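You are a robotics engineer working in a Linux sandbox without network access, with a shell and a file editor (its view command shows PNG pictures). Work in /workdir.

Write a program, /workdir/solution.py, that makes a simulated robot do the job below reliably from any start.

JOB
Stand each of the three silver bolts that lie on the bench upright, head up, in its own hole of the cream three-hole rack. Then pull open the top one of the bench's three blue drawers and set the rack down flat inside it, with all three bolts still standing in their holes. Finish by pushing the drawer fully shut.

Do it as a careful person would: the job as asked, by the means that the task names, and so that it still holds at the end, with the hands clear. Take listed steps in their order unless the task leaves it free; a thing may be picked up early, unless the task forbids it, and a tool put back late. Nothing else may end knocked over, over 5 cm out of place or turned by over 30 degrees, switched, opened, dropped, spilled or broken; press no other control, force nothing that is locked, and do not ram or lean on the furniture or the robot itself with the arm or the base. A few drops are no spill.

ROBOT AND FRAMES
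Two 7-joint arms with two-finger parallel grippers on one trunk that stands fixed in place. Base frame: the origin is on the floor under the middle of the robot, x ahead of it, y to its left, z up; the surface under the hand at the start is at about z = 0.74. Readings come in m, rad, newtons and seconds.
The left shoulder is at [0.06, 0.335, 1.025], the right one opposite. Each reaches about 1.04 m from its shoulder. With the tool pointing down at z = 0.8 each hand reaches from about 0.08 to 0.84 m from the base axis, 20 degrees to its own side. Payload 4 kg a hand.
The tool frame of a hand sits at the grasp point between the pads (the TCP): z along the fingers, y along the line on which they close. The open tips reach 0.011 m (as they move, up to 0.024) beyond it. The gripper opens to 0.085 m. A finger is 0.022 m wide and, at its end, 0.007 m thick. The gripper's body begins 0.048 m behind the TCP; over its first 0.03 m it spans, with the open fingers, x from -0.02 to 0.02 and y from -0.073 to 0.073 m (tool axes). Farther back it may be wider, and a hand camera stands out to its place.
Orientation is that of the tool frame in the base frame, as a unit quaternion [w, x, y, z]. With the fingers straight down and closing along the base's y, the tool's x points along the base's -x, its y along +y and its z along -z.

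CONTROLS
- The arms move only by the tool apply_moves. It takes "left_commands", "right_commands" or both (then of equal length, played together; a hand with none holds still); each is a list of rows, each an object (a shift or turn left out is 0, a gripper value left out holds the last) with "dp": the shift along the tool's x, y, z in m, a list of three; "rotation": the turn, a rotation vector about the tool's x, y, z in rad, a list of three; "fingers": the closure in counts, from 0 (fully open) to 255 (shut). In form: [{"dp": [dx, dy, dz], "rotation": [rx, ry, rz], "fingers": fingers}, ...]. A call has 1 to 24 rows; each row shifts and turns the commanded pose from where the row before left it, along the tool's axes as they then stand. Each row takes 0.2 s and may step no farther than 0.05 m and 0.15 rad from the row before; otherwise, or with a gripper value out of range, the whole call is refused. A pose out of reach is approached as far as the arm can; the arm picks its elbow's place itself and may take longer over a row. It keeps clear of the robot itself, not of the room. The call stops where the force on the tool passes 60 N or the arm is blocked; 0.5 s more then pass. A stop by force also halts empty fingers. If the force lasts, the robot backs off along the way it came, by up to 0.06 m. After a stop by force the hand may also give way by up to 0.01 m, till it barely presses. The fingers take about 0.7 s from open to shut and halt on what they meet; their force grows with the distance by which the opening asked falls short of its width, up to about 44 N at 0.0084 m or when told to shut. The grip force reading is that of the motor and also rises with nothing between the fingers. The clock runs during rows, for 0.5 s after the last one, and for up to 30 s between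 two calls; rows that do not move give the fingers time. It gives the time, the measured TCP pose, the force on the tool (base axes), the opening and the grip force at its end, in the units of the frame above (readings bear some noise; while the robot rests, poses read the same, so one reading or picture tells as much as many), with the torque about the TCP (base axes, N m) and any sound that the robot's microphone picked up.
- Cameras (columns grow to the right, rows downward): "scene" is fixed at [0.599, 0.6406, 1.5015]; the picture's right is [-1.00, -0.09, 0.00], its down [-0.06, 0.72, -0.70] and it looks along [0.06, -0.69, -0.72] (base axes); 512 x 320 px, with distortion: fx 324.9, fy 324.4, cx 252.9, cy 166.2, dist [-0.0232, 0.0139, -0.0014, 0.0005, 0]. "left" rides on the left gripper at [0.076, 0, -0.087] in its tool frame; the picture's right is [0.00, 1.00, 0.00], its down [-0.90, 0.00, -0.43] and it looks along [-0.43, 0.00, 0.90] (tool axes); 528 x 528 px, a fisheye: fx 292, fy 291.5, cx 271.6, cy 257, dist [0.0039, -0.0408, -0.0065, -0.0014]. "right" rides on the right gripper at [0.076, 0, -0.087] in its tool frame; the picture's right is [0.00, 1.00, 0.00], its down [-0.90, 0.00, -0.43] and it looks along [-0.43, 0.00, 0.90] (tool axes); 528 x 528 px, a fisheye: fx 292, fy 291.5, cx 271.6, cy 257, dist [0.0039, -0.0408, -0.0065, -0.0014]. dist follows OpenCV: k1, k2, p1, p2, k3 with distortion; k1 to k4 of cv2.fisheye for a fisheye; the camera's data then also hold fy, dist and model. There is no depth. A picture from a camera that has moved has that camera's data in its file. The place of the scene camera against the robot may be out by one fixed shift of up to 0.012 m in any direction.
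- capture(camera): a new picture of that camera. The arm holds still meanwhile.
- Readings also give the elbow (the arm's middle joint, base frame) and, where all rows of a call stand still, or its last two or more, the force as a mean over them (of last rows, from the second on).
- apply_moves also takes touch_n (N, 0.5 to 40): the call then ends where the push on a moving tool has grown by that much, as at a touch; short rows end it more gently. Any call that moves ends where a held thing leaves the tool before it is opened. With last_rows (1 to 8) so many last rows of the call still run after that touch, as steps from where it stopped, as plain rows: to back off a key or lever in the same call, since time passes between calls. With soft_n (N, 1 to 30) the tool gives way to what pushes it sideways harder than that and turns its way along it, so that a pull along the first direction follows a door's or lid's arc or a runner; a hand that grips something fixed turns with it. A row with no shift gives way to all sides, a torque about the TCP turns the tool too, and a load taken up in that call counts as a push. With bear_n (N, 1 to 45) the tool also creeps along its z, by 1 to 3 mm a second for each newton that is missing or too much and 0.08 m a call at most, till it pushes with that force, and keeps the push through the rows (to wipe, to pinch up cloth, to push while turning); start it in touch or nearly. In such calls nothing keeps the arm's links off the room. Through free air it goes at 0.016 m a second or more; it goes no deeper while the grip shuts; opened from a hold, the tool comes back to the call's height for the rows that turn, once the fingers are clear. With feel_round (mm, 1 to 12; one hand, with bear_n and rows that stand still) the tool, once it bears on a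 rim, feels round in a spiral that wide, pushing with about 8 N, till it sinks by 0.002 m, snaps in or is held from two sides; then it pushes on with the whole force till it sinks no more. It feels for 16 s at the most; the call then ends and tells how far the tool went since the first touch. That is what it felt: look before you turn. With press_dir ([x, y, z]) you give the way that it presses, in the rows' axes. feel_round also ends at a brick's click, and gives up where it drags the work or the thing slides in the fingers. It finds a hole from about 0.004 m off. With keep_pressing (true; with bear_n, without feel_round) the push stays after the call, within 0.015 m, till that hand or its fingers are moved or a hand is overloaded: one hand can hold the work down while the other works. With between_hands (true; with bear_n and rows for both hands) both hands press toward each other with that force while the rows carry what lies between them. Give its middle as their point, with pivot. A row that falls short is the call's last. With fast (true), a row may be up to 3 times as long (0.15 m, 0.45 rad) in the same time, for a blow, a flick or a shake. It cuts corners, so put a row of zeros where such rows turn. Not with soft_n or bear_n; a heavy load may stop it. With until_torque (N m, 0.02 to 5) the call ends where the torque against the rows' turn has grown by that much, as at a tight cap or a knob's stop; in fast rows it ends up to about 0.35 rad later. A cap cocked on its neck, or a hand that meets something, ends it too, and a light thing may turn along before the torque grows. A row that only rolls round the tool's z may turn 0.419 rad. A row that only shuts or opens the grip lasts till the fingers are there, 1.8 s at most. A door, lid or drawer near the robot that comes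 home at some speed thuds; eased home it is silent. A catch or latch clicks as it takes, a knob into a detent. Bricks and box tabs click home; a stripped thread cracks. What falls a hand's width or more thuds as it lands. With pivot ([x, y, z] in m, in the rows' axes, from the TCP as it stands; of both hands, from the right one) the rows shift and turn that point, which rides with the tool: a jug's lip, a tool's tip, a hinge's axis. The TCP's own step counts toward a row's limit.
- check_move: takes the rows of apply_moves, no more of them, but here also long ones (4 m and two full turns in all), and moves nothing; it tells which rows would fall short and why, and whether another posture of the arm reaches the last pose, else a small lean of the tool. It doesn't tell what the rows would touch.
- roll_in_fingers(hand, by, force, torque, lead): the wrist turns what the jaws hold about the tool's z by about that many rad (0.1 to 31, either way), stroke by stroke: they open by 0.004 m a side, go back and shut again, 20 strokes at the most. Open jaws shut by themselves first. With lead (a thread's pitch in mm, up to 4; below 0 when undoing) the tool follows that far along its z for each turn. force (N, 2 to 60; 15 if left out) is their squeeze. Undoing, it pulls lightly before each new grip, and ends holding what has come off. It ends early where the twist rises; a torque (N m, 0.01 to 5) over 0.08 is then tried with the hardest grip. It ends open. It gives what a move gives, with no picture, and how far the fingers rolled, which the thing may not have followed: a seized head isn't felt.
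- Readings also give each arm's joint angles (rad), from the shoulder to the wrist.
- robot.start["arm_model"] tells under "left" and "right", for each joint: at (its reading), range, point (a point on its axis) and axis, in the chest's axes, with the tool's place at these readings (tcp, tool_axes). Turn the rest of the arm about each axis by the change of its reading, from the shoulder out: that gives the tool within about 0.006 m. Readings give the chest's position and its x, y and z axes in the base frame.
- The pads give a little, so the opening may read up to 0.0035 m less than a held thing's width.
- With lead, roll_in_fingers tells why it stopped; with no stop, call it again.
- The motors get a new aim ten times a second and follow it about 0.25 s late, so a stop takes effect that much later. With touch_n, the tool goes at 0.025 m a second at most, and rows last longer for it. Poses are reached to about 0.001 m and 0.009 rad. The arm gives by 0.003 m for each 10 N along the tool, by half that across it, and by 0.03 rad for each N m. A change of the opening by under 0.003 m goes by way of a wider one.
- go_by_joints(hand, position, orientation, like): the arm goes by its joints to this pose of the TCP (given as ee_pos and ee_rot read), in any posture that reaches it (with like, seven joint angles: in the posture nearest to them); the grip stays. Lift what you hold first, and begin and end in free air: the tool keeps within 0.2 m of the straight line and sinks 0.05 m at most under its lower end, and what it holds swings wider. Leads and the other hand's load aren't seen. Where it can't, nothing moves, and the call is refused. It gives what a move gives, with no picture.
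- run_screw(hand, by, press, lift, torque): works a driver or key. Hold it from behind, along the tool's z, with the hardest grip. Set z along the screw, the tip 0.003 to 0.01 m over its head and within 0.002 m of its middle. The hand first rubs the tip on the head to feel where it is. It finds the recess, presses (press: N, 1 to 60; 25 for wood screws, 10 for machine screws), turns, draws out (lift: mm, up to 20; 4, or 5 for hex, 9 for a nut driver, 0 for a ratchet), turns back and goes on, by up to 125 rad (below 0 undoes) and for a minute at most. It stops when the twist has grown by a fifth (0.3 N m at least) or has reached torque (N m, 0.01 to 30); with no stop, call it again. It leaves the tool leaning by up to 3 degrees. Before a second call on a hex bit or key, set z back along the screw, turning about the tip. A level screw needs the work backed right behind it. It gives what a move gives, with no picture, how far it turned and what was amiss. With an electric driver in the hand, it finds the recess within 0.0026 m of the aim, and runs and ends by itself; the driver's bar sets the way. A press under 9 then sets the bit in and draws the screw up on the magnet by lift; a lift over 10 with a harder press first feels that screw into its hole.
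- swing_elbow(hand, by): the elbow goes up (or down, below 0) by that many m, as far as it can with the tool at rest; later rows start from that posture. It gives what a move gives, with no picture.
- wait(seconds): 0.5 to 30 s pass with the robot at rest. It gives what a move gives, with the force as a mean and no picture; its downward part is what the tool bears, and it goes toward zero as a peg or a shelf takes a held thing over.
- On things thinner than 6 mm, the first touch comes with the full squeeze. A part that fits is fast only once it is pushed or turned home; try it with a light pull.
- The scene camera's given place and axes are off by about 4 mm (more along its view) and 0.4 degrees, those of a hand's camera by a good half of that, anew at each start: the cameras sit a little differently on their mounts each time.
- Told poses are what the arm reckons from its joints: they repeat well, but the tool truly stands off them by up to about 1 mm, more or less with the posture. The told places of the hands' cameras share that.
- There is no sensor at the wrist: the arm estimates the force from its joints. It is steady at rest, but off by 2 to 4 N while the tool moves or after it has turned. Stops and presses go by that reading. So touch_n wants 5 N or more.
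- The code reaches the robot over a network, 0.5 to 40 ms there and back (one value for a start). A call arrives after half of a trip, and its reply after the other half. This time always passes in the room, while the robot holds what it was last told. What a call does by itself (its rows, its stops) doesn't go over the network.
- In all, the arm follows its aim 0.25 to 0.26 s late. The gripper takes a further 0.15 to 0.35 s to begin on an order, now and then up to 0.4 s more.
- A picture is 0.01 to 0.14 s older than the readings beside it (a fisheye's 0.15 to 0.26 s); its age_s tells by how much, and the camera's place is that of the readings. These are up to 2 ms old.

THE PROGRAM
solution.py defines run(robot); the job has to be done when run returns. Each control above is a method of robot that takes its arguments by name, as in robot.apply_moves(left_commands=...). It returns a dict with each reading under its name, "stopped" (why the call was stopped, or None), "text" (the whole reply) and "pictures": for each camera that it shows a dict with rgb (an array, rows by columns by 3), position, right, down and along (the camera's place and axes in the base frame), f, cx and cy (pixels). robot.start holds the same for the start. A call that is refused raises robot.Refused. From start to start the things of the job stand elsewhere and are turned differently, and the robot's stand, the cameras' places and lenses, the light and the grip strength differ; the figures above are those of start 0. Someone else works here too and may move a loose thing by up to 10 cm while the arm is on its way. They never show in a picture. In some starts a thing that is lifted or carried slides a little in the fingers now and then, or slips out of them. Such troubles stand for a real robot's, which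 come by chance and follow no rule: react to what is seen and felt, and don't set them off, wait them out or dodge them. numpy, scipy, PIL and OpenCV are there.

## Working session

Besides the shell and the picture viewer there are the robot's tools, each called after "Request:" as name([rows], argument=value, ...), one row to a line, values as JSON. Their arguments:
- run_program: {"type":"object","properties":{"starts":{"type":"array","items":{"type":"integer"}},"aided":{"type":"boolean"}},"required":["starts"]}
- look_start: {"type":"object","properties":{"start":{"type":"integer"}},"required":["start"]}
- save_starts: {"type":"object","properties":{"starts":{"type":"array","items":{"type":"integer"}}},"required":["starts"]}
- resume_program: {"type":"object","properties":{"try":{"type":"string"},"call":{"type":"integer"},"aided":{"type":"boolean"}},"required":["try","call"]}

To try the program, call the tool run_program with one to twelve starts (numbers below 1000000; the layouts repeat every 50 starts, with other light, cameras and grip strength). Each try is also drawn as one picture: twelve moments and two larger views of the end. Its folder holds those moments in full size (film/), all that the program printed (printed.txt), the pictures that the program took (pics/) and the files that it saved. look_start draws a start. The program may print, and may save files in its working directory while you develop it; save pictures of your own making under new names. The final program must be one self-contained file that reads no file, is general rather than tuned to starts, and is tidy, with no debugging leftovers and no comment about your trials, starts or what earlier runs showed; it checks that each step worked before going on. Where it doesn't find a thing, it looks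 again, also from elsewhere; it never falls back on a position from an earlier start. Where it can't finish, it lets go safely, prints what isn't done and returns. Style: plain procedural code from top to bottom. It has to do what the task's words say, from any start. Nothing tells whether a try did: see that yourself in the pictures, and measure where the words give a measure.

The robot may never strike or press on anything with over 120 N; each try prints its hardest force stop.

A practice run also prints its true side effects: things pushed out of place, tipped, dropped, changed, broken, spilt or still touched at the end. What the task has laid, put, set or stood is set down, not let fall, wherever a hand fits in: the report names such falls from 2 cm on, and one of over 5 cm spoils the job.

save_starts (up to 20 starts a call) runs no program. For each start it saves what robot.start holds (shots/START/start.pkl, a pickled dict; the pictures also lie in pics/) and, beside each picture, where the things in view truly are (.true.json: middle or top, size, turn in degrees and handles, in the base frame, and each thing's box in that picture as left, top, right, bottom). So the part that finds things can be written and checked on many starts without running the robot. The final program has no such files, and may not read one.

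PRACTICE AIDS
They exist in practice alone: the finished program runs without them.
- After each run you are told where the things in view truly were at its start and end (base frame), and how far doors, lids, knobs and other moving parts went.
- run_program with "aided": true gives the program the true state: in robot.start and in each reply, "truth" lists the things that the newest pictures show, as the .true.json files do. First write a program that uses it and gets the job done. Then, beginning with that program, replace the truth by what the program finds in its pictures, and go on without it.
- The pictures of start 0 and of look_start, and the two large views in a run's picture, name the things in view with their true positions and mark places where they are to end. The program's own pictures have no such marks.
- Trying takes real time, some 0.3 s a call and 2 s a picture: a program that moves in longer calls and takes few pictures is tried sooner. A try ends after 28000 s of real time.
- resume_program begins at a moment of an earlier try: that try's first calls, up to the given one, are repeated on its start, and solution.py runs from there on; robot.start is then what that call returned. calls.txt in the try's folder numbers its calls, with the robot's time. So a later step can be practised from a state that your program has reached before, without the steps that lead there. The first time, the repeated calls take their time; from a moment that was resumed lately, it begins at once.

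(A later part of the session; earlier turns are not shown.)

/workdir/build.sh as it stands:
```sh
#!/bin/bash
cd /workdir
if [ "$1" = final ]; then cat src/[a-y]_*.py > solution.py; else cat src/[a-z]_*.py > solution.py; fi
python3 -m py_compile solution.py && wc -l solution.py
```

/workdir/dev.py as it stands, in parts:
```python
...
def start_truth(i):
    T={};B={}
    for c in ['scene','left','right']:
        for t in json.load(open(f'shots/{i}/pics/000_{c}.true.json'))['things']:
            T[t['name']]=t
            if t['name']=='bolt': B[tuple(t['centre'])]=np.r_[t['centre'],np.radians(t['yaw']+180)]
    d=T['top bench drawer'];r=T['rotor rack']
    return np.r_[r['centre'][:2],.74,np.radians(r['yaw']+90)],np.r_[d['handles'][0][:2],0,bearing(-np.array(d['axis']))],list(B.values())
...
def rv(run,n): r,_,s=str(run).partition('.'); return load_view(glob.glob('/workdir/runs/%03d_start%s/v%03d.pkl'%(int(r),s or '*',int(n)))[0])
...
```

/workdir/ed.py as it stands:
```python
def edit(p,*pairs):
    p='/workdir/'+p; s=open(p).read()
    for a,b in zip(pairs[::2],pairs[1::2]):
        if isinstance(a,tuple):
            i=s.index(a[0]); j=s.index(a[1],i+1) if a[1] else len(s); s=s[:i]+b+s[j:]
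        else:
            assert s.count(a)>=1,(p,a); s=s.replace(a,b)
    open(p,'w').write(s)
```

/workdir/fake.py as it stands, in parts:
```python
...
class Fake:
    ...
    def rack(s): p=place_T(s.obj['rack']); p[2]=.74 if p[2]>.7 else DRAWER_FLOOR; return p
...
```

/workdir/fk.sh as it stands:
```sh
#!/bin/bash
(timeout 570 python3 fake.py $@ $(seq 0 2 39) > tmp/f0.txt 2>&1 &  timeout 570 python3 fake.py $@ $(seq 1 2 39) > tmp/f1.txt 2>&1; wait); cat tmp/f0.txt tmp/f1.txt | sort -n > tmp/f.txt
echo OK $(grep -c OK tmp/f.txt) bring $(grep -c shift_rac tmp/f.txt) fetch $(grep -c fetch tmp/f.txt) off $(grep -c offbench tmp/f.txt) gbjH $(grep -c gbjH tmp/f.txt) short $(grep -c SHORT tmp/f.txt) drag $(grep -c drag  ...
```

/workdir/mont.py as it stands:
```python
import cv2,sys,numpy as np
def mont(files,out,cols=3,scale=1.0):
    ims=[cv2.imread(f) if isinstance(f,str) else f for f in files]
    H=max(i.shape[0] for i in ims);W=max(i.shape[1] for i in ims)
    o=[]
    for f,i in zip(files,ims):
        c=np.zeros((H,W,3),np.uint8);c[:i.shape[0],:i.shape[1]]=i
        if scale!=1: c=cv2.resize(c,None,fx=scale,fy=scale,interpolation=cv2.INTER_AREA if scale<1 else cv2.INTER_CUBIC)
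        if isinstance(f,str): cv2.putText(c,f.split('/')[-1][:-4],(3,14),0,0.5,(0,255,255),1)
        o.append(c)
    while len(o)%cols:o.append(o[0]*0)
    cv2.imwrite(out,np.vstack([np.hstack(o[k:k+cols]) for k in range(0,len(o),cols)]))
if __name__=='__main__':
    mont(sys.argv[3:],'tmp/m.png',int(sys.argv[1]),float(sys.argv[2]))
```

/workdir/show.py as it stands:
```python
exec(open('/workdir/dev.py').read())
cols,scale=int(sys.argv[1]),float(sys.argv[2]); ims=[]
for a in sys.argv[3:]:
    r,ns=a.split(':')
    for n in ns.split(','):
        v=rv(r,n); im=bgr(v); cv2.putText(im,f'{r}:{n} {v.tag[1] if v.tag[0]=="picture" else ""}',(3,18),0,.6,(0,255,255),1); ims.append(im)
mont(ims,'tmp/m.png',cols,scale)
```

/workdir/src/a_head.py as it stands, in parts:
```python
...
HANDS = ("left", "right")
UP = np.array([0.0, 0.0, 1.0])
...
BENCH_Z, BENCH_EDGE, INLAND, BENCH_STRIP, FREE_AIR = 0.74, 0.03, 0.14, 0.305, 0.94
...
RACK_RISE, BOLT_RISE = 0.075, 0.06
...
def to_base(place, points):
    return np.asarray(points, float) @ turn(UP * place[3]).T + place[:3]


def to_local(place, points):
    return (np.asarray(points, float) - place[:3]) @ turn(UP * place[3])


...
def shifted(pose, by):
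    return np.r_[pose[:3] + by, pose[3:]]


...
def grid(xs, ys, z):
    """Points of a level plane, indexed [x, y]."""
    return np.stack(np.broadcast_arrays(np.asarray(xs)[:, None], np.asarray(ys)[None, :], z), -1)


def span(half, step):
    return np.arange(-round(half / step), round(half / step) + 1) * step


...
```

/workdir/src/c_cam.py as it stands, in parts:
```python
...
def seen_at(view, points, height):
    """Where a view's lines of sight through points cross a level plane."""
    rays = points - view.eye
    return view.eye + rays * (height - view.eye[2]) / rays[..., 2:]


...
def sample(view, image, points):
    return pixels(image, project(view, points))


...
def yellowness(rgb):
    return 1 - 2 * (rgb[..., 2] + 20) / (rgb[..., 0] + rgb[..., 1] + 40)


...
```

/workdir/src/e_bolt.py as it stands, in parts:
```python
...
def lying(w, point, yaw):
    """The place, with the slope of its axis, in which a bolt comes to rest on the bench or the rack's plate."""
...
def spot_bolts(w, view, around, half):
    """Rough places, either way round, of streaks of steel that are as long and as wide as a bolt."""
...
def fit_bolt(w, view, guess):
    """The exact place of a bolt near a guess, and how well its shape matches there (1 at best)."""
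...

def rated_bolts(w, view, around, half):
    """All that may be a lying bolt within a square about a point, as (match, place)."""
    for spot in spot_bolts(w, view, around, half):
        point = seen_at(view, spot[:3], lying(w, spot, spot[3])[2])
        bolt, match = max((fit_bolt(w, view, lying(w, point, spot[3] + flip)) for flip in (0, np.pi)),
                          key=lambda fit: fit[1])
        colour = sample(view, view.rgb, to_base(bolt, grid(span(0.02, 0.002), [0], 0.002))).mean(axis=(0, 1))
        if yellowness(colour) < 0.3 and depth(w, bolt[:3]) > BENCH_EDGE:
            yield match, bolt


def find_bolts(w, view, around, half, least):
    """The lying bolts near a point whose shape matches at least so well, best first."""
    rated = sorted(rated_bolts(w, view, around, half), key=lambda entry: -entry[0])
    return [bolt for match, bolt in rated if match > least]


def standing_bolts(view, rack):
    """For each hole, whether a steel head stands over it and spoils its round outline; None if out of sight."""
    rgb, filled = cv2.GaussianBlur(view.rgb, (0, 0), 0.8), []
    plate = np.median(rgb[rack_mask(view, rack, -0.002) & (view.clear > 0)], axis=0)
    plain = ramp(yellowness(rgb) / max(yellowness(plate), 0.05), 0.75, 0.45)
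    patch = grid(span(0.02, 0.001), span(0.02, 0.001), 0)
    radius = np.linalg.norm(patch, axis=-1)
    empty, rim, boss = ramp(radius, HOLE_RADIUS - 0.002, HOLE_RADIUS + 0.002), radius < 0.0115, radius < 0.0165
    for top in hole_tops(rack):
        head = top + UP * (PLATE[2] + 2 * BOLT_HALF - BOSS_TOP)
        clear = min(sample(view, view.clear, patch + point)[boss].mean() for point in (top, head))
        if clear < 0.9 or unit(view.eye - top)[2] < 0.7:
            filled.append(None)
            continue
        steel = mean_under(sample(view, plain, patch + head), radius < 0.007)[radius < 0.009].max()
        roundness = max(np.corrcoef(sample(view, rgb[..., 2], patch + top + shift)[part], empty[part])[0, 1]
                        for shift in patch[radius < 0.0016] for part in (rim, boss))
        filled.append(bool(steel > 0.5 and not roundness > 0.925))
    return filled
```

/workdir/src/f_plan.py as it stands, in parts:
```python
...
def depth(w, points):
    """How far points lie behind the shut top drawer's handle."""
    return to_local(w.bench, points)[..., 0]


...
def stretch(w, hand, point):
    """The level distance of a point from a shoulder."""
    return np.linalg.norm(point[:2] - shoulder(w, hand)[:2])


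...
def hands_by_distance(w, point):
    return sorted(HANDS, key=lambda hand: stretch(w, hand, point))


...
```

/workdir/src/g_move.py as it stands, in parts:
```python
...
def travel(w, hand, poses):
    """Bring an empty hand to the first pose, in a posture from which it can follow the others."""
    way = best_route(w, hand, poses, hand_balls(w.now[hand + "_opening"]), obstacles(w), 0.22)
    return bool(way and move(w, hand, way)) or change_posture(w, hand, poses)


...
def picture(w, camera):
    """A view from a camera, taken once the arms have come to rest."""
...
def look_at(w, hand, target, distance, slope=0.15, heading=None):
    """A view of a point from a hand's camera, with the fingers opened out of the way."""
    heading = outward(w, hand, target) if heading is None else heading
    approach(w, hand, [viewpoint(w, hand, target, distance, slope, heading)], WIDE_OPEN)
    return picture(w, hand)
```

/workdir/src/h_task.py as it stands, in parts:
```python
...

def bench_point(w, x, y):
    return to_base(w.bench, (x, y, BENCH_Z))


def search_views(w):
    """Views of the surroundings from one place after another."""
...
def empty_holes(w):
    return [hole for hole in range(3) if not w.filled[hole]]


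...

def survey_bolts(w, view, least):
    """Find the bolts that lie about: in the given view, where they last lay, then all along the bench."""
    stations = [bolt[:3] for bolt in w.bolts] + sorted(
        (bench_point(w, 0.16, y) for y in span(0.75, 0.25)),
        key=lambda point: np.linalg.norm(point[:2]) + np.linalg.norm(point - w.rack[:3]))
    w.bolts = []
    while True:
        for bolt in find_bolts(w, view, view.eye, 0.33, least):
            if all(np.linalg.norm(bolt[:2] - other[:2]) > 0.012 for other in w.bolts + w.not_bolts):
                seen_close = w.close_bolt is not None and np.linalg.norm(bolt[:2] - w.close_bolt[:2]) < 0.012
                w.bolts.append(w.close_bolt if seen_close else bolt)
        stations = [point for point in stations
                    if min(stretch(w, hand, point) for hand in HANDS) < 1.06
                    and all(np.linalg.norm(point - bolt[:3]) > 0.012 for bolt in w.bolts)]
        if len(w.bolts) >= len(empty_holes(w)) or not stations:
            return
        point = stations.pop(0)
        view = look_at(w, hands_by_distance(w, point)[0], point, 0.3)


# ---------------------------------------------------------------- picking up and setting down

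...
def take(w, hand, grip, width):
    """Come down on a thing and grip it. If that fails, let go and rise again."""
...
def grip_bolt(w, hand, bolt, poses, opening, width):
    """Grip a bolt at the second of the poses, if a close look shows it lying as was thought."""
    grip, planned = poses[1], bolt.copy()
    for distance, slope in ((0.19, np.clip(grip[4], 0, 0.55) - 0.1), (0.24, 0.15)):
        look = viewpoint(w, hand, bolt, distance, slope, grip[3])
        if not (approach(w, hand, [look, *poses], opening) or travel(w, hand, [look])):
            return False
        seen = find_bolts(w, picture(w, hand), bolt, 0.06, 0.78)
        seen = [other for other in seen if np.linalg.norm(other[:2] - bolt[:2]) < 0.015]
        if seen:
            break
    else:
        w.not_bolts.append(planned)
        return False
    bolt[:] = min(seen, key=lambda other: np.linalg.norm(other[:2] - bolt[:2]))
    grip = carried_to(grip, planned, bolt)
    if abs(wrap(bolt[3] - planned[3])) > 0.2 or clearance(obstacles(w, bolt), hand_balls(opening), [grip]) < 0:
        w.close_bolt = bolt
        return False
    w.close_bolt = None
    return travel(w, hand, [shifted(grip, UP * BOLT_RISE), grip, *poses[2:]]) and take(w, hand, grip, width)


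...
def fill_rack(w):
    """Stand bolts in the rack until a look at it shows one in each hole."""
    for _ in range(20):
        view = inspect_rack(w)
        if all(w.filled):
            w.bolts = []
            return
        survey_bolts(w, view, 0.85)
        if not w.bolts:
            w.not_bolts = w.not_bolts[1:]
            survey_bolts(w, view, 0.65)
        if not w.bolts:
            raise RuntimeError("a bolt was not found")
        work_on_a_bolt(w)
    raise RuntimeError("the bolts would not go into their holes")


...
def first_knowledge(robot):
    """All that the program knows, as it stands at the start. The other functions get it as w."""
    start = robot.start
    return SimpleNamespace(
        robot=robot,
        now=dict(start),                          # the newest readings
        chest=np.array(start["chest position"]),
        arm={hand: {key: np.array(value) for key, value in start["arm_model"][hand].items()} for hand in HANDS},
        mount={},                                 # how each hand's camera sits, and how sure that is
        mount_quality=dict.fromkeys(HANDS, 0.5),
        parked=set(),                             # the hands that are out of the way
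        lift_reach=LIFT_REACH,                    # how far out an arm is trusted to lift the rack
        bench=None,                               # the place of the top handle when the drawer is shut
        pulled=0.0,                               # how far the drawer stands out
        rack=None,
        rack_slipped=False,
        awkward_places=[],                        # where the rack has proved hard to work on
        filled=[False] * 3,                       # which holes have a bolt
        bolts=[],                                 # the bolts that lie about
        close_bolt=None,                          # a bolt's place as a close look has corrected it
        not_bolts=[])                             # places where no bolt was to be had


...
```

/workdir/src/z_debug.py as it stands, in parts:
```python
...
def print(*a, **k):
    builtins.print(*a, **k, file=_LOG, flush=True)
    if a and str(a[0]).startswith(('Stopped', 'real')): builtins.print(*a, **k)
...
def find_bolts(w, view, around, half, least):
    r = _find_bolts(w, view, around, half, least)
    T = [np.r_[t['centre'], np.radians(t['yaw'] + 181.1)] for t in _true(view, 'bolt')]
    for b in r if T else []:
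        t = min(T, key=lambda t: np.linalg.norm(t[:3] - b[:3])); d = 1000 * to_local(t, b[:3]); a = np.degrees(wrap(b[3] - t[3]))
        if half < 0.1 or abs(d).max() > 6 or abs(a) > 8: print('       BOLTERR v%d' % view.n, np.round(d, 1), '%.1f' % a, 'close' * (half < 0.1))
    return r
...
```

```bash
cd /workdir && grep -B12 -A4 'left the tool' runs/026_start205/log.txt | grep -v 'park\|set_fingers' | cut -c1-420 | head -22; python3 show.py 3 1 26.205:27,28,30 26.228:9,17; grep -h -A1 'BOLTERR v9\|BOLTERR v17' runs/026_start228/log.txt | cut -c1-260; echo; echo rack slips so far; for f in runs/*/log.txt; do grep -A2 '>carry.*(68, 4)' $f | grep -q 'left the tool' && { echo $f; grep -A4 '>carry.*(68, 4)' $f | grep ' move .*left the' | sed 's/ F \[.*row \([0-9]*\).*/ row \1/' | cut -c1-330; }; done 2>&1 | head -30; cat runs/*/log.txt | grep -c '>carry.*(68, 4)'
```

```text
 245.6 plan_transfer  [0.8258 -0.1807 0.74 1.224] <(68, 4)> _ _ 0.075 -> (right ..5.. [0.7152 0.0637 0.567 0.7847] ([0.8231 -0.1812 0.8505 0.1926 0.26 0] ..8.. [0.7125 0.0643 0.6025 -0.2465 0.26 0] [0.7125 0.0643 0.6775 -0.2465 0.26 0])) 
 245.6 >grip_rack  right ([0.8231 -0.1812 0.8505 0.1926 0.26 0] ..8.. [0.7125 0.0643 0.6025 -0.2465 0.26 0] [0.7125 0.0643 0.6775 -0.2465 0.26 0])
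       RACKERR v27 True [1.786 0.542] 0.2 0 [0.824, -0.182, 0.76]
 256.3  see_rack  v27 -> True 
 261.8   move  right ([0.8231 -0.182 0.7755 0.1941 0.26 0]) {'touch_n': 7} -> True  at [0.8232 -0.1814 0.7749 0.1958 0.26 0.0007] F [-0.6, 1.1, 1.5] q [0.22, 1.23, 0.13, 0.63, -0.14, 1.02, 0.06] [None]
 263.6  take  right [0.8231 -0.182 0.7755 0.1941 0.26 0] 0.04 -> True 
 263.6 <grip_rack -> True 
 263.6 >carry  right [0.8258 -0.1815 0.74 1.225] <(68, 4)> [0.7152 0.0637 0.567 0.7847] 0.054 0.075
       NOTE 269.3 heard: thud
       NOTE 269.3 stopped in row 18 (right hand): the held thing left the tool; the commanded pose is now the measured one
 269.3  move  right ([0.8232 -0.1821 0.8119 0.1958 0.258 0.0009] [0.7679 -0.0587 0.8119 -0.0235 0.259 0.0006] [0.7126 0.0647 0.8119 -0.2427 0.26 0.0004] [0.7126 0.0647 0.6319 -0.2427 0.26 0.0004]) 0.03 -> False  at [0.7138 0.0646 0.6311 -0.2493 0.2602 0.0043] F [1.3, 0.3, -0.1] q [0.69, 1.51, 0.35, 0.48, -0.16, 1.01, -0.87] ['heard: thud', 'stopped in row 18 (right hand): the held thing left the tool; the commanded p
 271.6 <carry -> [0.7138 0.0646 0.567 0.7782] 
 271.6 >inspect_rack 
       BOLTERR v9 [-81.7 598.1  -2. ] -90.2 
  37.8  find_bolts  v9 [0.4048 0.6034 1.033] 0.33 0.85 -> ([0.2454 0.5138 0.747 5.566 0.07]) 
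--
       BOLTERR v17 [-82.3 599.6  -2. ] 84.5 
  94.8  find_bolts  v17 [0.4052 0.6023 1.036] 0.33 0.85 -> ([0.2438 0.5144 0.747 2.332 0.07]) 

rack slips so far
runs/012_start11/log.txt
 181.5  move  right ([0.6783 -0.6823 0.8103 -0.5176 0.001 -0.0039] [0.6156 -0.5474 0.8103 -0.3515 0.001 -0.0039] [0.553 -0.4124 0.8103 -6.469 0.001 -0.0039] [0.553 -0.4124 0.6303 -6.469 0.001 -0.0039]) 0.03 -> False  at [0.6095 -0.5302 0.8119 -0.3273 0.0043 -0.0013] row 8
runs/013_start24/log.txt
 229.0  move  right ([0.6381 -0.7266 0.8104 -0.6011 -0.0038 -0.0012] [0.5928 -0.5673 0.8104 -0.5885 -0.0029 -0.0009] [0.5475 -0.408 0.8104 -0.5759 -0.0019 -0.0006] [0.5475 -0.408 0.6304 -0.5759 -0.0019 -0.0006]) 0.03 -> False  at [0.5794 -0.5167 0.8098 -0.5802 0.0052 0.0036] row 11
runs/024_start153/log.txt
 210.8  move  left ([0.6889 0.6255 0.8509 0.4434 -0.0078 0.0018] [0.55 0.6122 0.8509 0.7435 -0.0068 0.0015] [0.4111 0.5989 0.8509 1.044 -0.0059 0.0013] [0.4111 0.5989 0.6309 1.044 -0.0059 0.0013]) 0.03 -> False  at [0.5817 0.6165 0.8508 0.6834 -0.0026 -0.0012] row 8
runs/026_start205/log.txt
 269.3  move  right ([0.8232 -0.1821 0.8119 0.1958 0.258 0.0009] [0.7679 -0.0587 0.8119 -0.0235 0.259 0.0006] [0.7126 0.0647 0.8119 -0.2427 0.26 0.0004] [0.7126 0.0647 0.6319 -0.2427 0.26 0.0004]) 0.03 -> False  at [0.7138 0.0646 0.6311 -0.2493 0.2602 0.0043] row 18
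110
```

View /workdir/tmp/m.png

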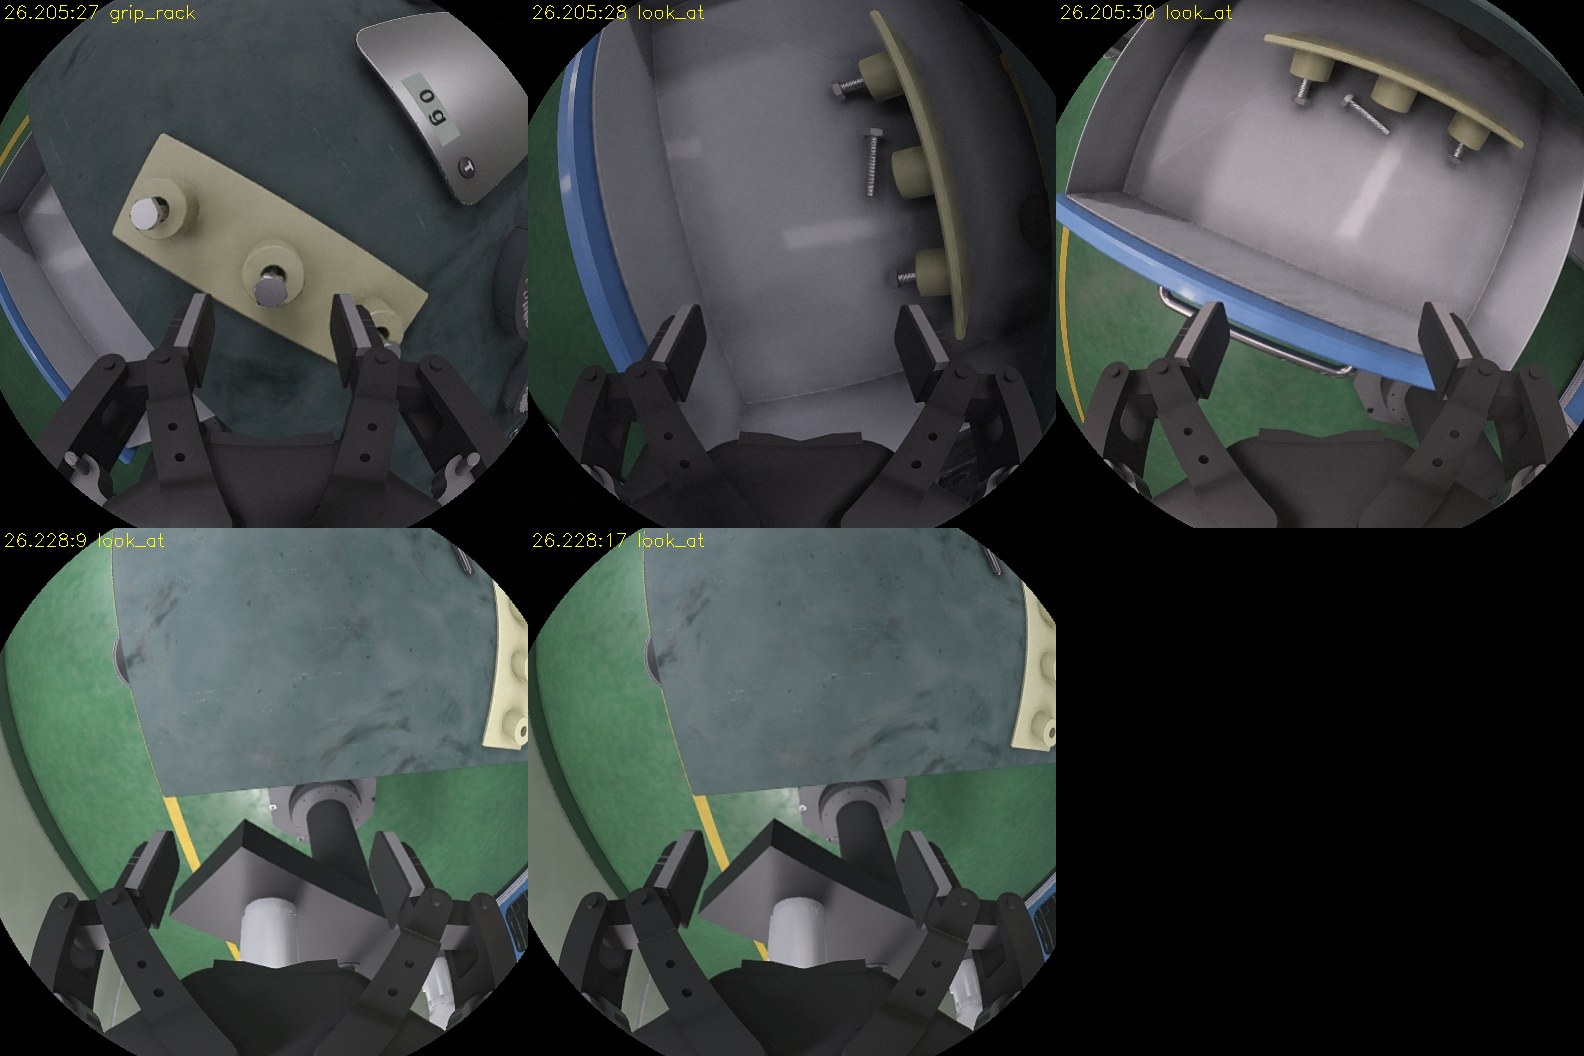

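```bash
cd /workdir && cat > tmp/t42.py <<'E'
exec(open('/workdir/dev.py').read())
for r,n in (('26.228',9),('26.228',17),('22.59',26)):
    v=rv(r,n); w=v.w
    ys=np.arange(.45,.62,.002)
    for x in (.08,.2):
        c=sample(v,v.rgb,to_base(w.bench,grid([x],ys,BENCH_Z)))[0]; d=np.linalg.norm(c[2:]-c[:-2],axis=1); print(r,n,x,round(ys[d.argmax()+1],3))
L=[]
for i in range(40):
    r,b,B=start_truth(i); L.append([*to_local(b,r[:3])[:2],min(to_local(b,x[:3])[1] for x in B) if B else 0,max(to_local(b,x[:3])[1] for x in B) if B else 0])
print(np.min(L,0).round(2),np.max(L,0).round(2))
E
python3 tmp/t42.py; grep -n "BENCH_EDGE" src/[a-y]*.py | cut -c1-170
```

```text
26.228 9 0.08 0.5
26.228 9 0.2 0.538
26.228 17 0.08 0.52
26.228 17 0.2 0.522
22.59 26 0.08 0.504
22.59 26 0.2 0.614
[ 0.11 -0.28 -0.47 -0.33] [ 0.23  0.17 -0.28  0.05]
src/a_head.py:24:BENCH_Z, BENCH_EDGE, INLAND, BENCH_STRIP, FREE_AIR = 0.74, 0.03, 0.14, 0.305, 0.94
src/e_bolt.py:29:    on_bench = clear & (depth(w, seen_at(view, points, BENCH_Z)) > BENCH_EDGE + 0.004)
src/e_bolt.py:67:    scores, places = np.array(scores) * ((depth(w, points) > BENCH_EDGE) & (depth(w, points) < 0.45)), []
src/e_bolt.py:109:        if yellowness(colour) < 0.3 and depth(w, bolt[:3]) > BENCH_EDGE:
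src/f_plan.py:41:    boxes = [block(w.bench, (BENCH_EDGE, 1), whole, (FRONT_TOP, BENCH_Z), 0.004),
src/f_plan.py:213:            if inland and any(depth(w, pose[:3]) < BENCH_EDGE + 0.03 for pose in way[1:-1]):
src/h_task.py:52:    return DRAWER_FLOOR if depth(w, point[:3]) < BENCH_EDGE and w.pulled > 0.1 else BENCH_Z
src/h_task.py:223:        if (abs(y) < 0.5 and depth(w, balls[:, :3]).min() > BENCH_EDGE + 0.015
src/h_task.py:622:    near, far = FRONT_BACK - w.pulled, BENCH_EDGE
```

```bash
cd /workdir && cat > tmp/t42.py <<'E'
exec(open('/workdir/dev.py').read())
ims=[]
for r,n in (('26.228',9),('22.59',26)):
    v=rv(r,n); w=v.w
    im=np.ascontiguousarray(sample(v,v.rgb,to_base(w.bench,grid(np.arange(.3,0,-.001),np.arange(.65,.35,-.001),BENCH_Z)))[...,::-1]).astype(np.uint8)
    for y in (.5,.55,.6): cv2.line(im,(int((.65-y)*1000),0),(int((.65-y)*1000),20),(0,0,255)); cv2.putText(im,str(y),(int((.65-y)*1000),34),0,.4,(0,255,255))
    ims.append(im)
mont(ims,'tmp/m.png',2,1)
E
python3 tmp/t42.py
```

```text
(no output)
```

View /workdir/tmp/m.png

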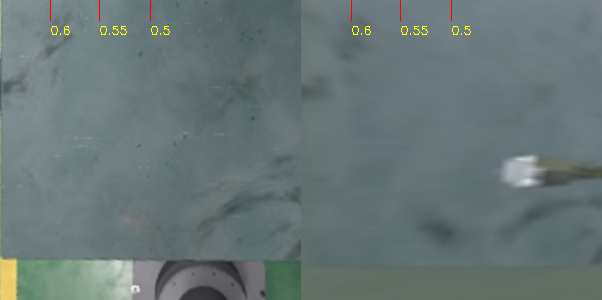

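```bash
cd /workdir && cat > tmp/e.py <<'E'
from ed import edit
edit('src/a_head.py',
'BENCH_Z, BENCH_EDGE, INLAND, BENCH_STRIP, FREE_AIR = 0.74, 0.03, 0.14, 0.305, 0.94',
'BENCH_Z, BENCH_EDGE, BENCH_END, INLAND, BENCH_STRIP, FREE_AIR = 0.74, 0.03, 0.64, 0.14, 0.305, 0.94')
edit('src/e_bolt.py',
'''    on_bench = clear & (depth(w, seen_at(view, points, BENCH_Z)) > BENCH_EDGE + 0.004)
''',
'''    x, y, _ = np.moveaxis(to_local(w.bench, seen_at(view, points, BENCH_Z)), -1, 0)
    on_bench = clear & (x > BENCH_EDGE + 0.003 + 0.01 * np.abs(y)) & (y < BENCH_END)
''')
edit('src/h_task.py',
'''    return travel(w, hand, [shifted(grip, UP * BOLT_RISE), grip, *poses[2:]]) and take(w, hand, grip, width)
''',
'''    if travel(w, hand, [shifted(grip, UP * BOLT_RISE), grip, *poses[2:]]) and take(w, hand, grip, width):
        return True
    w.not_bolts.append(bolt.copy())
    return False
''')
E
PYTHONPATH=. python3 tmp/e.py && ./build.sh && grep -v ' set_fingers\|park\|RACKERR\|see_rack\|inspect_rack\|standing\|survey_b\|touch_n.*True' runs/026_start228/log.txt | cut -c1-190 | sed -n 1,75p
```

```text
1732 solution.py
   0.0 find_rack (v2 v3 v4) (0.6 0 0.74) 1 -> [0.6117 0.3594 0.74 0.6801] 
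   0.0 spot_drawer (v2 v3 v4) [0.6117 0.3594 0.74 0.6801] -> [0.6111 0.0814 0 0.8313] 
       DRAWERERR v5 [-1.88 3.835] 0.5 0.0
  15.4 fit_drawer v5 [0.6111 0.0814 0 0.8313] -> [0.6031 0.1027 0 0.7949] 
  20.1  find_bolts  v6 [0.575 0.3574 0.9868] 0.33 0.85 -> ([0.7531 0.1849 0.747 0.8783 0.07])  cpu 2.6
  25.0  find_bolts  v7 [0.5344 0.3914 1.04] 0.33 0.85 -> ()  cpu 2.5
  30.6  find_bolts  v8 [0.6717 0.2243 1.036] 0.33 0.85 -> ([0.7531 0.0667 0.747 3.495 0.07] [0.7524 0.1846 0.747 0.8691 0.07])  cpu 2.5
       BOLTERR v9 [-81.7 598.1  -2. ] -90.2 
  37.8  find_bolts  v9 [0.4048 0.6034 1.033] 0.33 0.85 -> ([0.2454 0.5138 0.747 5.566 0.07]) 
  37.8 >stand_bolt  left [0.2454 0.5138 0.747 5.566 0.07] [0.2556 0.5049 0.7682 5.566 -0.39 0] 0.032
  49.7  change_posture  left ([0.24 0.5914 0.8357 4.766 0.21 0] [0.2556 0.5049 0.8282 5.566 -0.39 0] [0.2556 0.5049 0.7682 5.566 -0.39 0]) -> True 
  50.8  find_bolts  v10 [0.2454 0.5138 0.747 5.566 0.07] 0.06 0.78 -> () 
  55.2  change_posture  left ([0.2014 0.6013 0.8754 5.166 0.32 0] [0.2556 0.5049 0.8282 5.566 -0.39 0] [0.2556 0.5049 0.7682 5.566 -0.39 0]) -> True 
  56.3  find_bolts  v11 [0.2454 0.5138 0.747 5.566 0.07] 0.06 0.78 -> () 
  56.3 <stand_bolt -> None 
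  62.4  find_bolts  v12 [0.5748 0.3555 0.9873] 0.33 0.85 -> ([0.7533 0.1847 0.747 0.8722 0.07])  cpu 2.1
  68.1  find_bolts  v13 [0.712 0.083 1.044] 0.33 0.85 -> ([0.7527 0.1847 0.747 0.8702 0.07] [0.7525 0.0664 0.747 3.492 0.07])  cpu 2.2
  76.0  find_bolts  v14 [0.3092 0.3651 0.9996] 0.33 0.85 -> () 
  82.3  find_bolts  v15 [0.534 0.3917 1.039] 0.33 0.85 -> ()  cpu 2.0
  88.2  find_bolts  v16 [0.6704 0.2246 1.038] 0.33 0.85 -> ([0.7531 0.066 0.747 3.49 0.07] [0.7526 0.1843 0.747 0.8678 0.07])  cpu 2.1
       BOLTERR v17 [-82.3 599.6  -2. ] 84.5 
  94.8  find_bolts  v17 [0.4052 0.6023 1.036] 0.33 0.85 -> ([0.2438 0.5144 0.747 2.332 0.07]) 
 102.5  find_bolts  v18 [0.8282 0.0622 1.034] 0.33 0.85 -> ([0.7517 0.0658 0.747 3.487 0.07] [0.9231 -0.0301 0.747 2.612 0.07])  cpu 2.3
 102.5 >stand_bolt  left [0.7525 0.0664 0.747 3.492 0.07] [0.7442 0.0634 0.7674 3.492 -0.19 0] 0.032
       BOLTERR v19 [-0.3 -1.6 -2. ] -0.1 close
 112.6  find_bolts  v19 [0.7525 0.0664 0.747 3.492 0.07] 0.06 0.78 -> ([0.7507 0.0666 0.747 3.491 0.07]) 
 119.0  take  left [0.7424 0.0636 0.7674 3.491 -0.19 0] 0.01 -> True 
       HELD [-4.8 -0.5 19.9]
 137.7  sink_bolt  left [0.6598 0.4093 0.8248 0.132 1.317 0] [0.6598 0.4093 0.7997 0.132 1.317 0] [0.638 0.4064 0.7997 0.132 1.317 0] [0.638 0.4064 0.8447 0.132 1.317 0] -> True 
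 137.7 <stand_bolt -> None 
 143.3  find_bolts  v21 [0.5766 0.3571 0.9871] 0.33 0.85 -> ([0.7536 0.185 0.747 0.8679 0.07]) 
 153.2  find_bolts  v22 [0.8425 -0.059 1.035] 0.33 0.85 -> ([0.7513 0.1848 0.747 0.8744 0.07] [0.9212 -0.0291 0.747 2.618 0.07]) 
 153.2 >fetch_bolt  [0.7536 0.185 0.747 0.8679 0.07] 0.045
 153.2  plan_transfer  [0.7536 0.185 0.747 0.8679 0.07] <(5, 4)> _ _ 0.06 -> (left ..5.. [0.6302 0.2021 0.747 -0.2206 0.07] ([0.7536 0.185 0.8258 0.8679 0 0] ..8.. [0.6302 0.2021 0.7658 -0.2
       BOLTERR v23 [ 1.1  0.6 -2. ] 0.7 close
 167.2  find_bolts  v23 [0.7536 0.185 0.747 0.8679 0.07] 0.06 0.78 -> ([0.7513 0.1852 0.747 0.8685 0.07]) 
 174.6  take  left [0.7513 0.1852 0.7658 0.8685 0 0] 0.01 -> True 
 174.6  >carry  left [0.7513 0.1852 0.747 0.8685 0.07] <(5, 4)> [0.6302 0.2021 0.747 -0.2206 0.07] 0.024 0.06
       NOTE 177.5 stopped in row 7 (left hand): the held thing left the tool; the commanded pose is now the measured one
 177.5   move  left ([0.7509 0.1852 0.796 0.8736 0.0008 0.0018] [0.6903 0.1933 0.7962 0.329 0.0008 0.0018] [0.6297 0.2015 0.7963 -0.2156 0.0008 0.0018] [0.6297 0.2015 0.7963 -0.2156 0.0008 0
 179.8  <carry -> [0.6788 0.1951 0.74 0.2054 0.07] 
 179.8 <fetch_bolt -> True 
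 184.7  find_bolts  v24 [0.5762 0.3566 0.9871] 0.33 0.85 -> ([0.7226 0.1807 0.747 0.6925 0.07]) 
 189.9  find_bolts  v25 [0.6352 0.2064 1.037] 0.33 0.85 -> ([0.7218 0.1812 0.747 0.6978 0.07]) 
 201.6  find_bolts  v26 [0.84 -0.057 1.034] 0.33 0.85 -> ([0.721 0.1811 0.747 0.7014 0.07] [0.9217 -0.029 0.747 2.612 0.07]) 
 201.6 >stand_bolt  left [0.7226 0.1807 0.747 0.6925 0.07] [0.728 0.1851 0.7668 0.6925 -0.1 0] 0.032
       BOLTERR v27 [ 1.6  0.6 -2. ] 0.3 close
 215.5  find_bolts  v27 [0.7226 0.1807 0.747 0.6925 0.07] 0.06 0.78 -> ([0.7209 0.1815 0.747 0.6884 0.07]) 
 221.8  take  left [0.7263 0.1859 0.7668 0.6884 -0.1 0] 0.01 -> True 
       HELD [-5.2 -0.1 19.2]
 238.4  sink_bolt  left [0.5969 0.3677 0.8226 -0.548 1.402 0] [0.5969 0.3677 0.7979 -0.548 1.402 0] [0.5781 0.3792 0.7979 -0.548 1.402 0] [0.5781 0.3792 0.8429 -0.548 1.402 0] -> True 
 238.4 <stand_bolt -> None 
 244.4  find_bolts  v29 [0.5757 0.3573 0.986] 0.33 0.85 -> () 
 254.1  find_bolts  v30 [0.8398 -0.0574 1.033] 0.33 0.85 -> ([0.9221 -0.0293 0.747 2.619 0.07]) 
 254.1 >fetch_bolt  [0.9221 -0.0293 0.747 2.619 0.07] 0.045
 254.1  plan_transfer  [0.9221 -0.0293 0.747 2.619 0.07] <(5, 4)> _ _ 0.06 -> (left ..5.. [0.6447 0.1878 0.747 -3.38 0.07] ([0.9073 -0.0208 0.8259 5.761 0.85 0] ..8.. [0.6282 0.1919 0.7659 -
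       BOLTERR v31 [-1.5 -0.8 -2. ] -0.5 close
 268.8  find_bolts  v31 [0.9221 -0.0293 0.747 2.619 0.07] 0.06 0.78 -> ([0.9217 -0.0301 0.747 2.612 0.07]) 
 277.2  take  left [0.907 -0.0215 0.7659 5.753 0.85 0] 0.01 -> False 
 277.2 <fetch_bolt -> True 
 283.2  find_bolts  v32 [0.5762 0.3571 0.9861] 0.33 0.85 -> () 
 293.1  find_bolts  v33 [0.84 -0.0579 1.037] 0.33 0.85 -> ([0.9077 -0.0805 0.747 2.669 0.07]) 
 293.1 >fetch_bolt  [0.9077 -0.0805 0.747 2.669 0.07] 0.045
 293.1  plan_transfer  [0.9077 -0.0805 0.747 2.669 0.07] <(5, 4)> _ _ 0.06 -> (left ..5.. [0.6274 0.2049 0.747 -3.359 0.07] ([0.8926 -0.0728 0.8259 5.811 0.85 0] ..8.. [0.6108 0.2085 0.7659 
       BOLTERR v34 [-1.6 -1.4 -2. ] 0.4 close
 307.4  find_bolts  v34 [0.9077 -0.0805 0.747 2.669 0.07] 0.06 0.78 -> ([0.908 -0.0815 0.747 2.679 0.07]) 
 314.5  take  left [0.8928 -0.0739 0.7659 5.821 0.85 0] 0.01 -> True 
 314.5  >carry  left [0.908 -0.0815 0.747 2.679 0.07] <(5, 4)> [0.6274 0.2049 0.747 -3.359 0.07] 0.024 0.06
 326.9  <carry -> [0.6274 0.2049 0.747 -3.359 0.07] 
 326.9 <fetch_bolt -> True 
 331.6  find_bolts  v35 [0.5754 0.3578 0.9872] 0.33 0.85 -> ([0.6287 0.2056 0.747 2.93 0.07]) 
 331.6 >stand_bolt  left [0.6287 0.2056 0.747 2.93 0.07] [0.62 0.2074 0.7674 2.93 -0.19 0] 0.032
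       BOLTERR v36 [ 0.2 -1.6 -2. ] 0.7 close
 341.1  find_bolts  v36 [0.6287 0.2056 0.747 2.93 0.07] 0.06 0.78 -> ([0.6262 0.2056 0.747 2.929 0.07]) 
 346.7  take  left [0.6175 0.2075 0.7674 2.929 -0.19 0] 0.01 -> True 
```

```bash
cd /workdir && grep -n "find_bolts\|survey" fake.py | cut -c1-330; cat > tmp/e.py <<'E'
from ed import edit
s=open('src/h_task.py').read()
i=s.index('def survey_bolts'); j=s.index('# ---------------------------------------------------------------- picking up')
s=s[:i]+'''def count_near(place, others):
    return sum(np.linalg.norm(place[:2] - other[:2]) < 0.013 for other in others)


def survey_bolts(w, view):
    """Find the bolts that lie about: in the given view, where they last lay, then twice along the bench.

    If none is seen for sure, the likeliest of the doubtful ones is taken.
    """
    stations = [bolt[:3] for bolt in w.bolts]
    for x, first in ((0.16, -0.75), (0.11, -0.625)):
        stations += sorted((to_base(w.bench, (x, y, BENCH_Z)) for y in np.arange(first, 0.6, 0.25)),
                           key=lambda point: np.linalg.norm(point[:2]) + np.linalg.norm(point - w.rack[:3]))
    w.bolts, doubtful = [], []
    while True:
        for match, bolt in find_bolts(w, view, view.eye, 0.33, 0.65):
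            match -= 0.15 * count_near(bolt, w.not_bolts)
            if count_near(bolt, w.corrected):
                bolt = w.corrected[0]
            if 0.3 < match < 0.85:
                doubtful.append((match, bolt))
            elif match >= 0.85 and not count_near(bolt, w.bolts):
                w.bolts.append(bolt)
        stations = [point for point in stations
                    if min(stretch(w, hand, point) for hand in HANDS) < 1.06 and not count_near(point, w.bolts)]
        if len(w.bolts) >= len(empty_holes(w)) or not stations:
            break
        point = stations.pop(0)
        view = look_at(w, hands_by_distance(w, point)[0], point, 0.3)
    if doubtful and not w.bolts:
        w.bolts = [max(doubtful, key=lambda entry: entry[0])[1]]
    if not w.bolts:
        raise RuntimeError("no bolt was found within reach")


'''+s[j:]
open('src/h_task.py','w').write(s)
edit('src/h_task.py',
'''def bench_point(w, x, y):
    return to_base(w.bench, (x, y, BENCH_Z))


''','',
'''        survey_bolts(w, view, 0.85)
        if not w.bolts:
            w.not_bolts = w.not_bolts[1:]
            survey_bolts(w, view, 0.65)
        if not w.bolts:
            raise RuntimeError("a bolt was not found")
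''','''        survey_bolts(w, view)
''',
'''        seen = find_bolts(w, picture(w, hand), bolt, 0.06, 0.78)
        seen = [other for other in seen if np.linalg.norm(other[:2] - bolt[:2]) < 0.015]
''','''        seen = [other for _, other in find_bolts(w, picture(w, hand), bolt, 0.06, 0.78) if count_near(other, [bolt])]
''',
'''    bolt[:] = min(seen, key=lambda other: np.linalg.norm(other[:2] - bolt[:2]))
''','''    bolt[:] = min(seen, key=lambda other: np.linalg.norm(other[:2] - planned[:2]))
''',
'''        w.close_bolt = bolt
        return False
    w.close_bolt = None
''','''        w.corrected = [bolt]
        return False
    w.corrected = []
''',
'''        close_bolt=None,                          # a bolt's place as a close look has corrected it
''','''        corrected=[],                             # the bolt, if any, whose place a close look has just put right
''')
s=open('src/e_bolt.py').read()
i=s.index('def rated_bolts'); j=s.index('def standing_bolts')
s=s[:i]+'''def find_bolts(w, view, around, half, least):
    """The lying bolts in a square about a point whose shape matches at least so well, as (match, place), best first."""
    found = []
    for spot in spot_bolts(w, view, around, half):
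        point = seen_at(view, spot[:3], lying(w, spot, spot[3])[2])
        bolt, match = max((fit_bolt(w, view, lying(w, point, spot[3] + flip)) for flip in (0, np.pi)),
                          key=lambda fit: fit[1])
        colour = sample(view, view.rgb, to_base(bolt, grid(span(0.02, 0.002), [0], 0.002))).mean(axis=(0, 1))
        if match > least and yellowness(colour) < 0.3 and depth(w, bolt[:3]) > BENCH_EDGE:
            found.append((match, bolt))
    return sorted(found, key=lambda entry: -entry[0])


'''+s[j:]
open('src/e_bolt.py','w').write(s)
edit('src/z_debug.py','for b in r if T else []:','for _, b in r if T else []:')
open('dev.py','a').write("def rated_bolts(w,v,a,h): return find_bolts(w,v,a,h,-9)\n")
E
PYTHONPATH=. python3 tmp/e.py && ./build.sh; awk 'length>120{print FILENAME": "FNR}' src/[a-y]*.py
```

```text
98:def find_bolts(w,view,*a): return [lying(w,T[:3,3],bearing(T[:3,0])) for k,T in R.obj.items() if k!='rack' and k not in R.inhole.values() and np.linalg.norm(T[:2,3]-view.pose[:2])<.45]
1733 solution.py
```

```bash
cd /workdir && sed -i 's/^def find_bolts(w,view,\*a): return \[lying(w,T\[:3,3\],bearing(T\[:3,0\])) for/def find_bolts(w,view,*a): return [(.97,lying(w,T[:3,3],bearing(T[:3,0]))) for/' fake.py && ./fk.sh -d -r7 2>&1 | cut -c1-250
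```

```text
OK 40 bring 14 fetch 37 off 2 gbjH 1 short 40 drag 0
```

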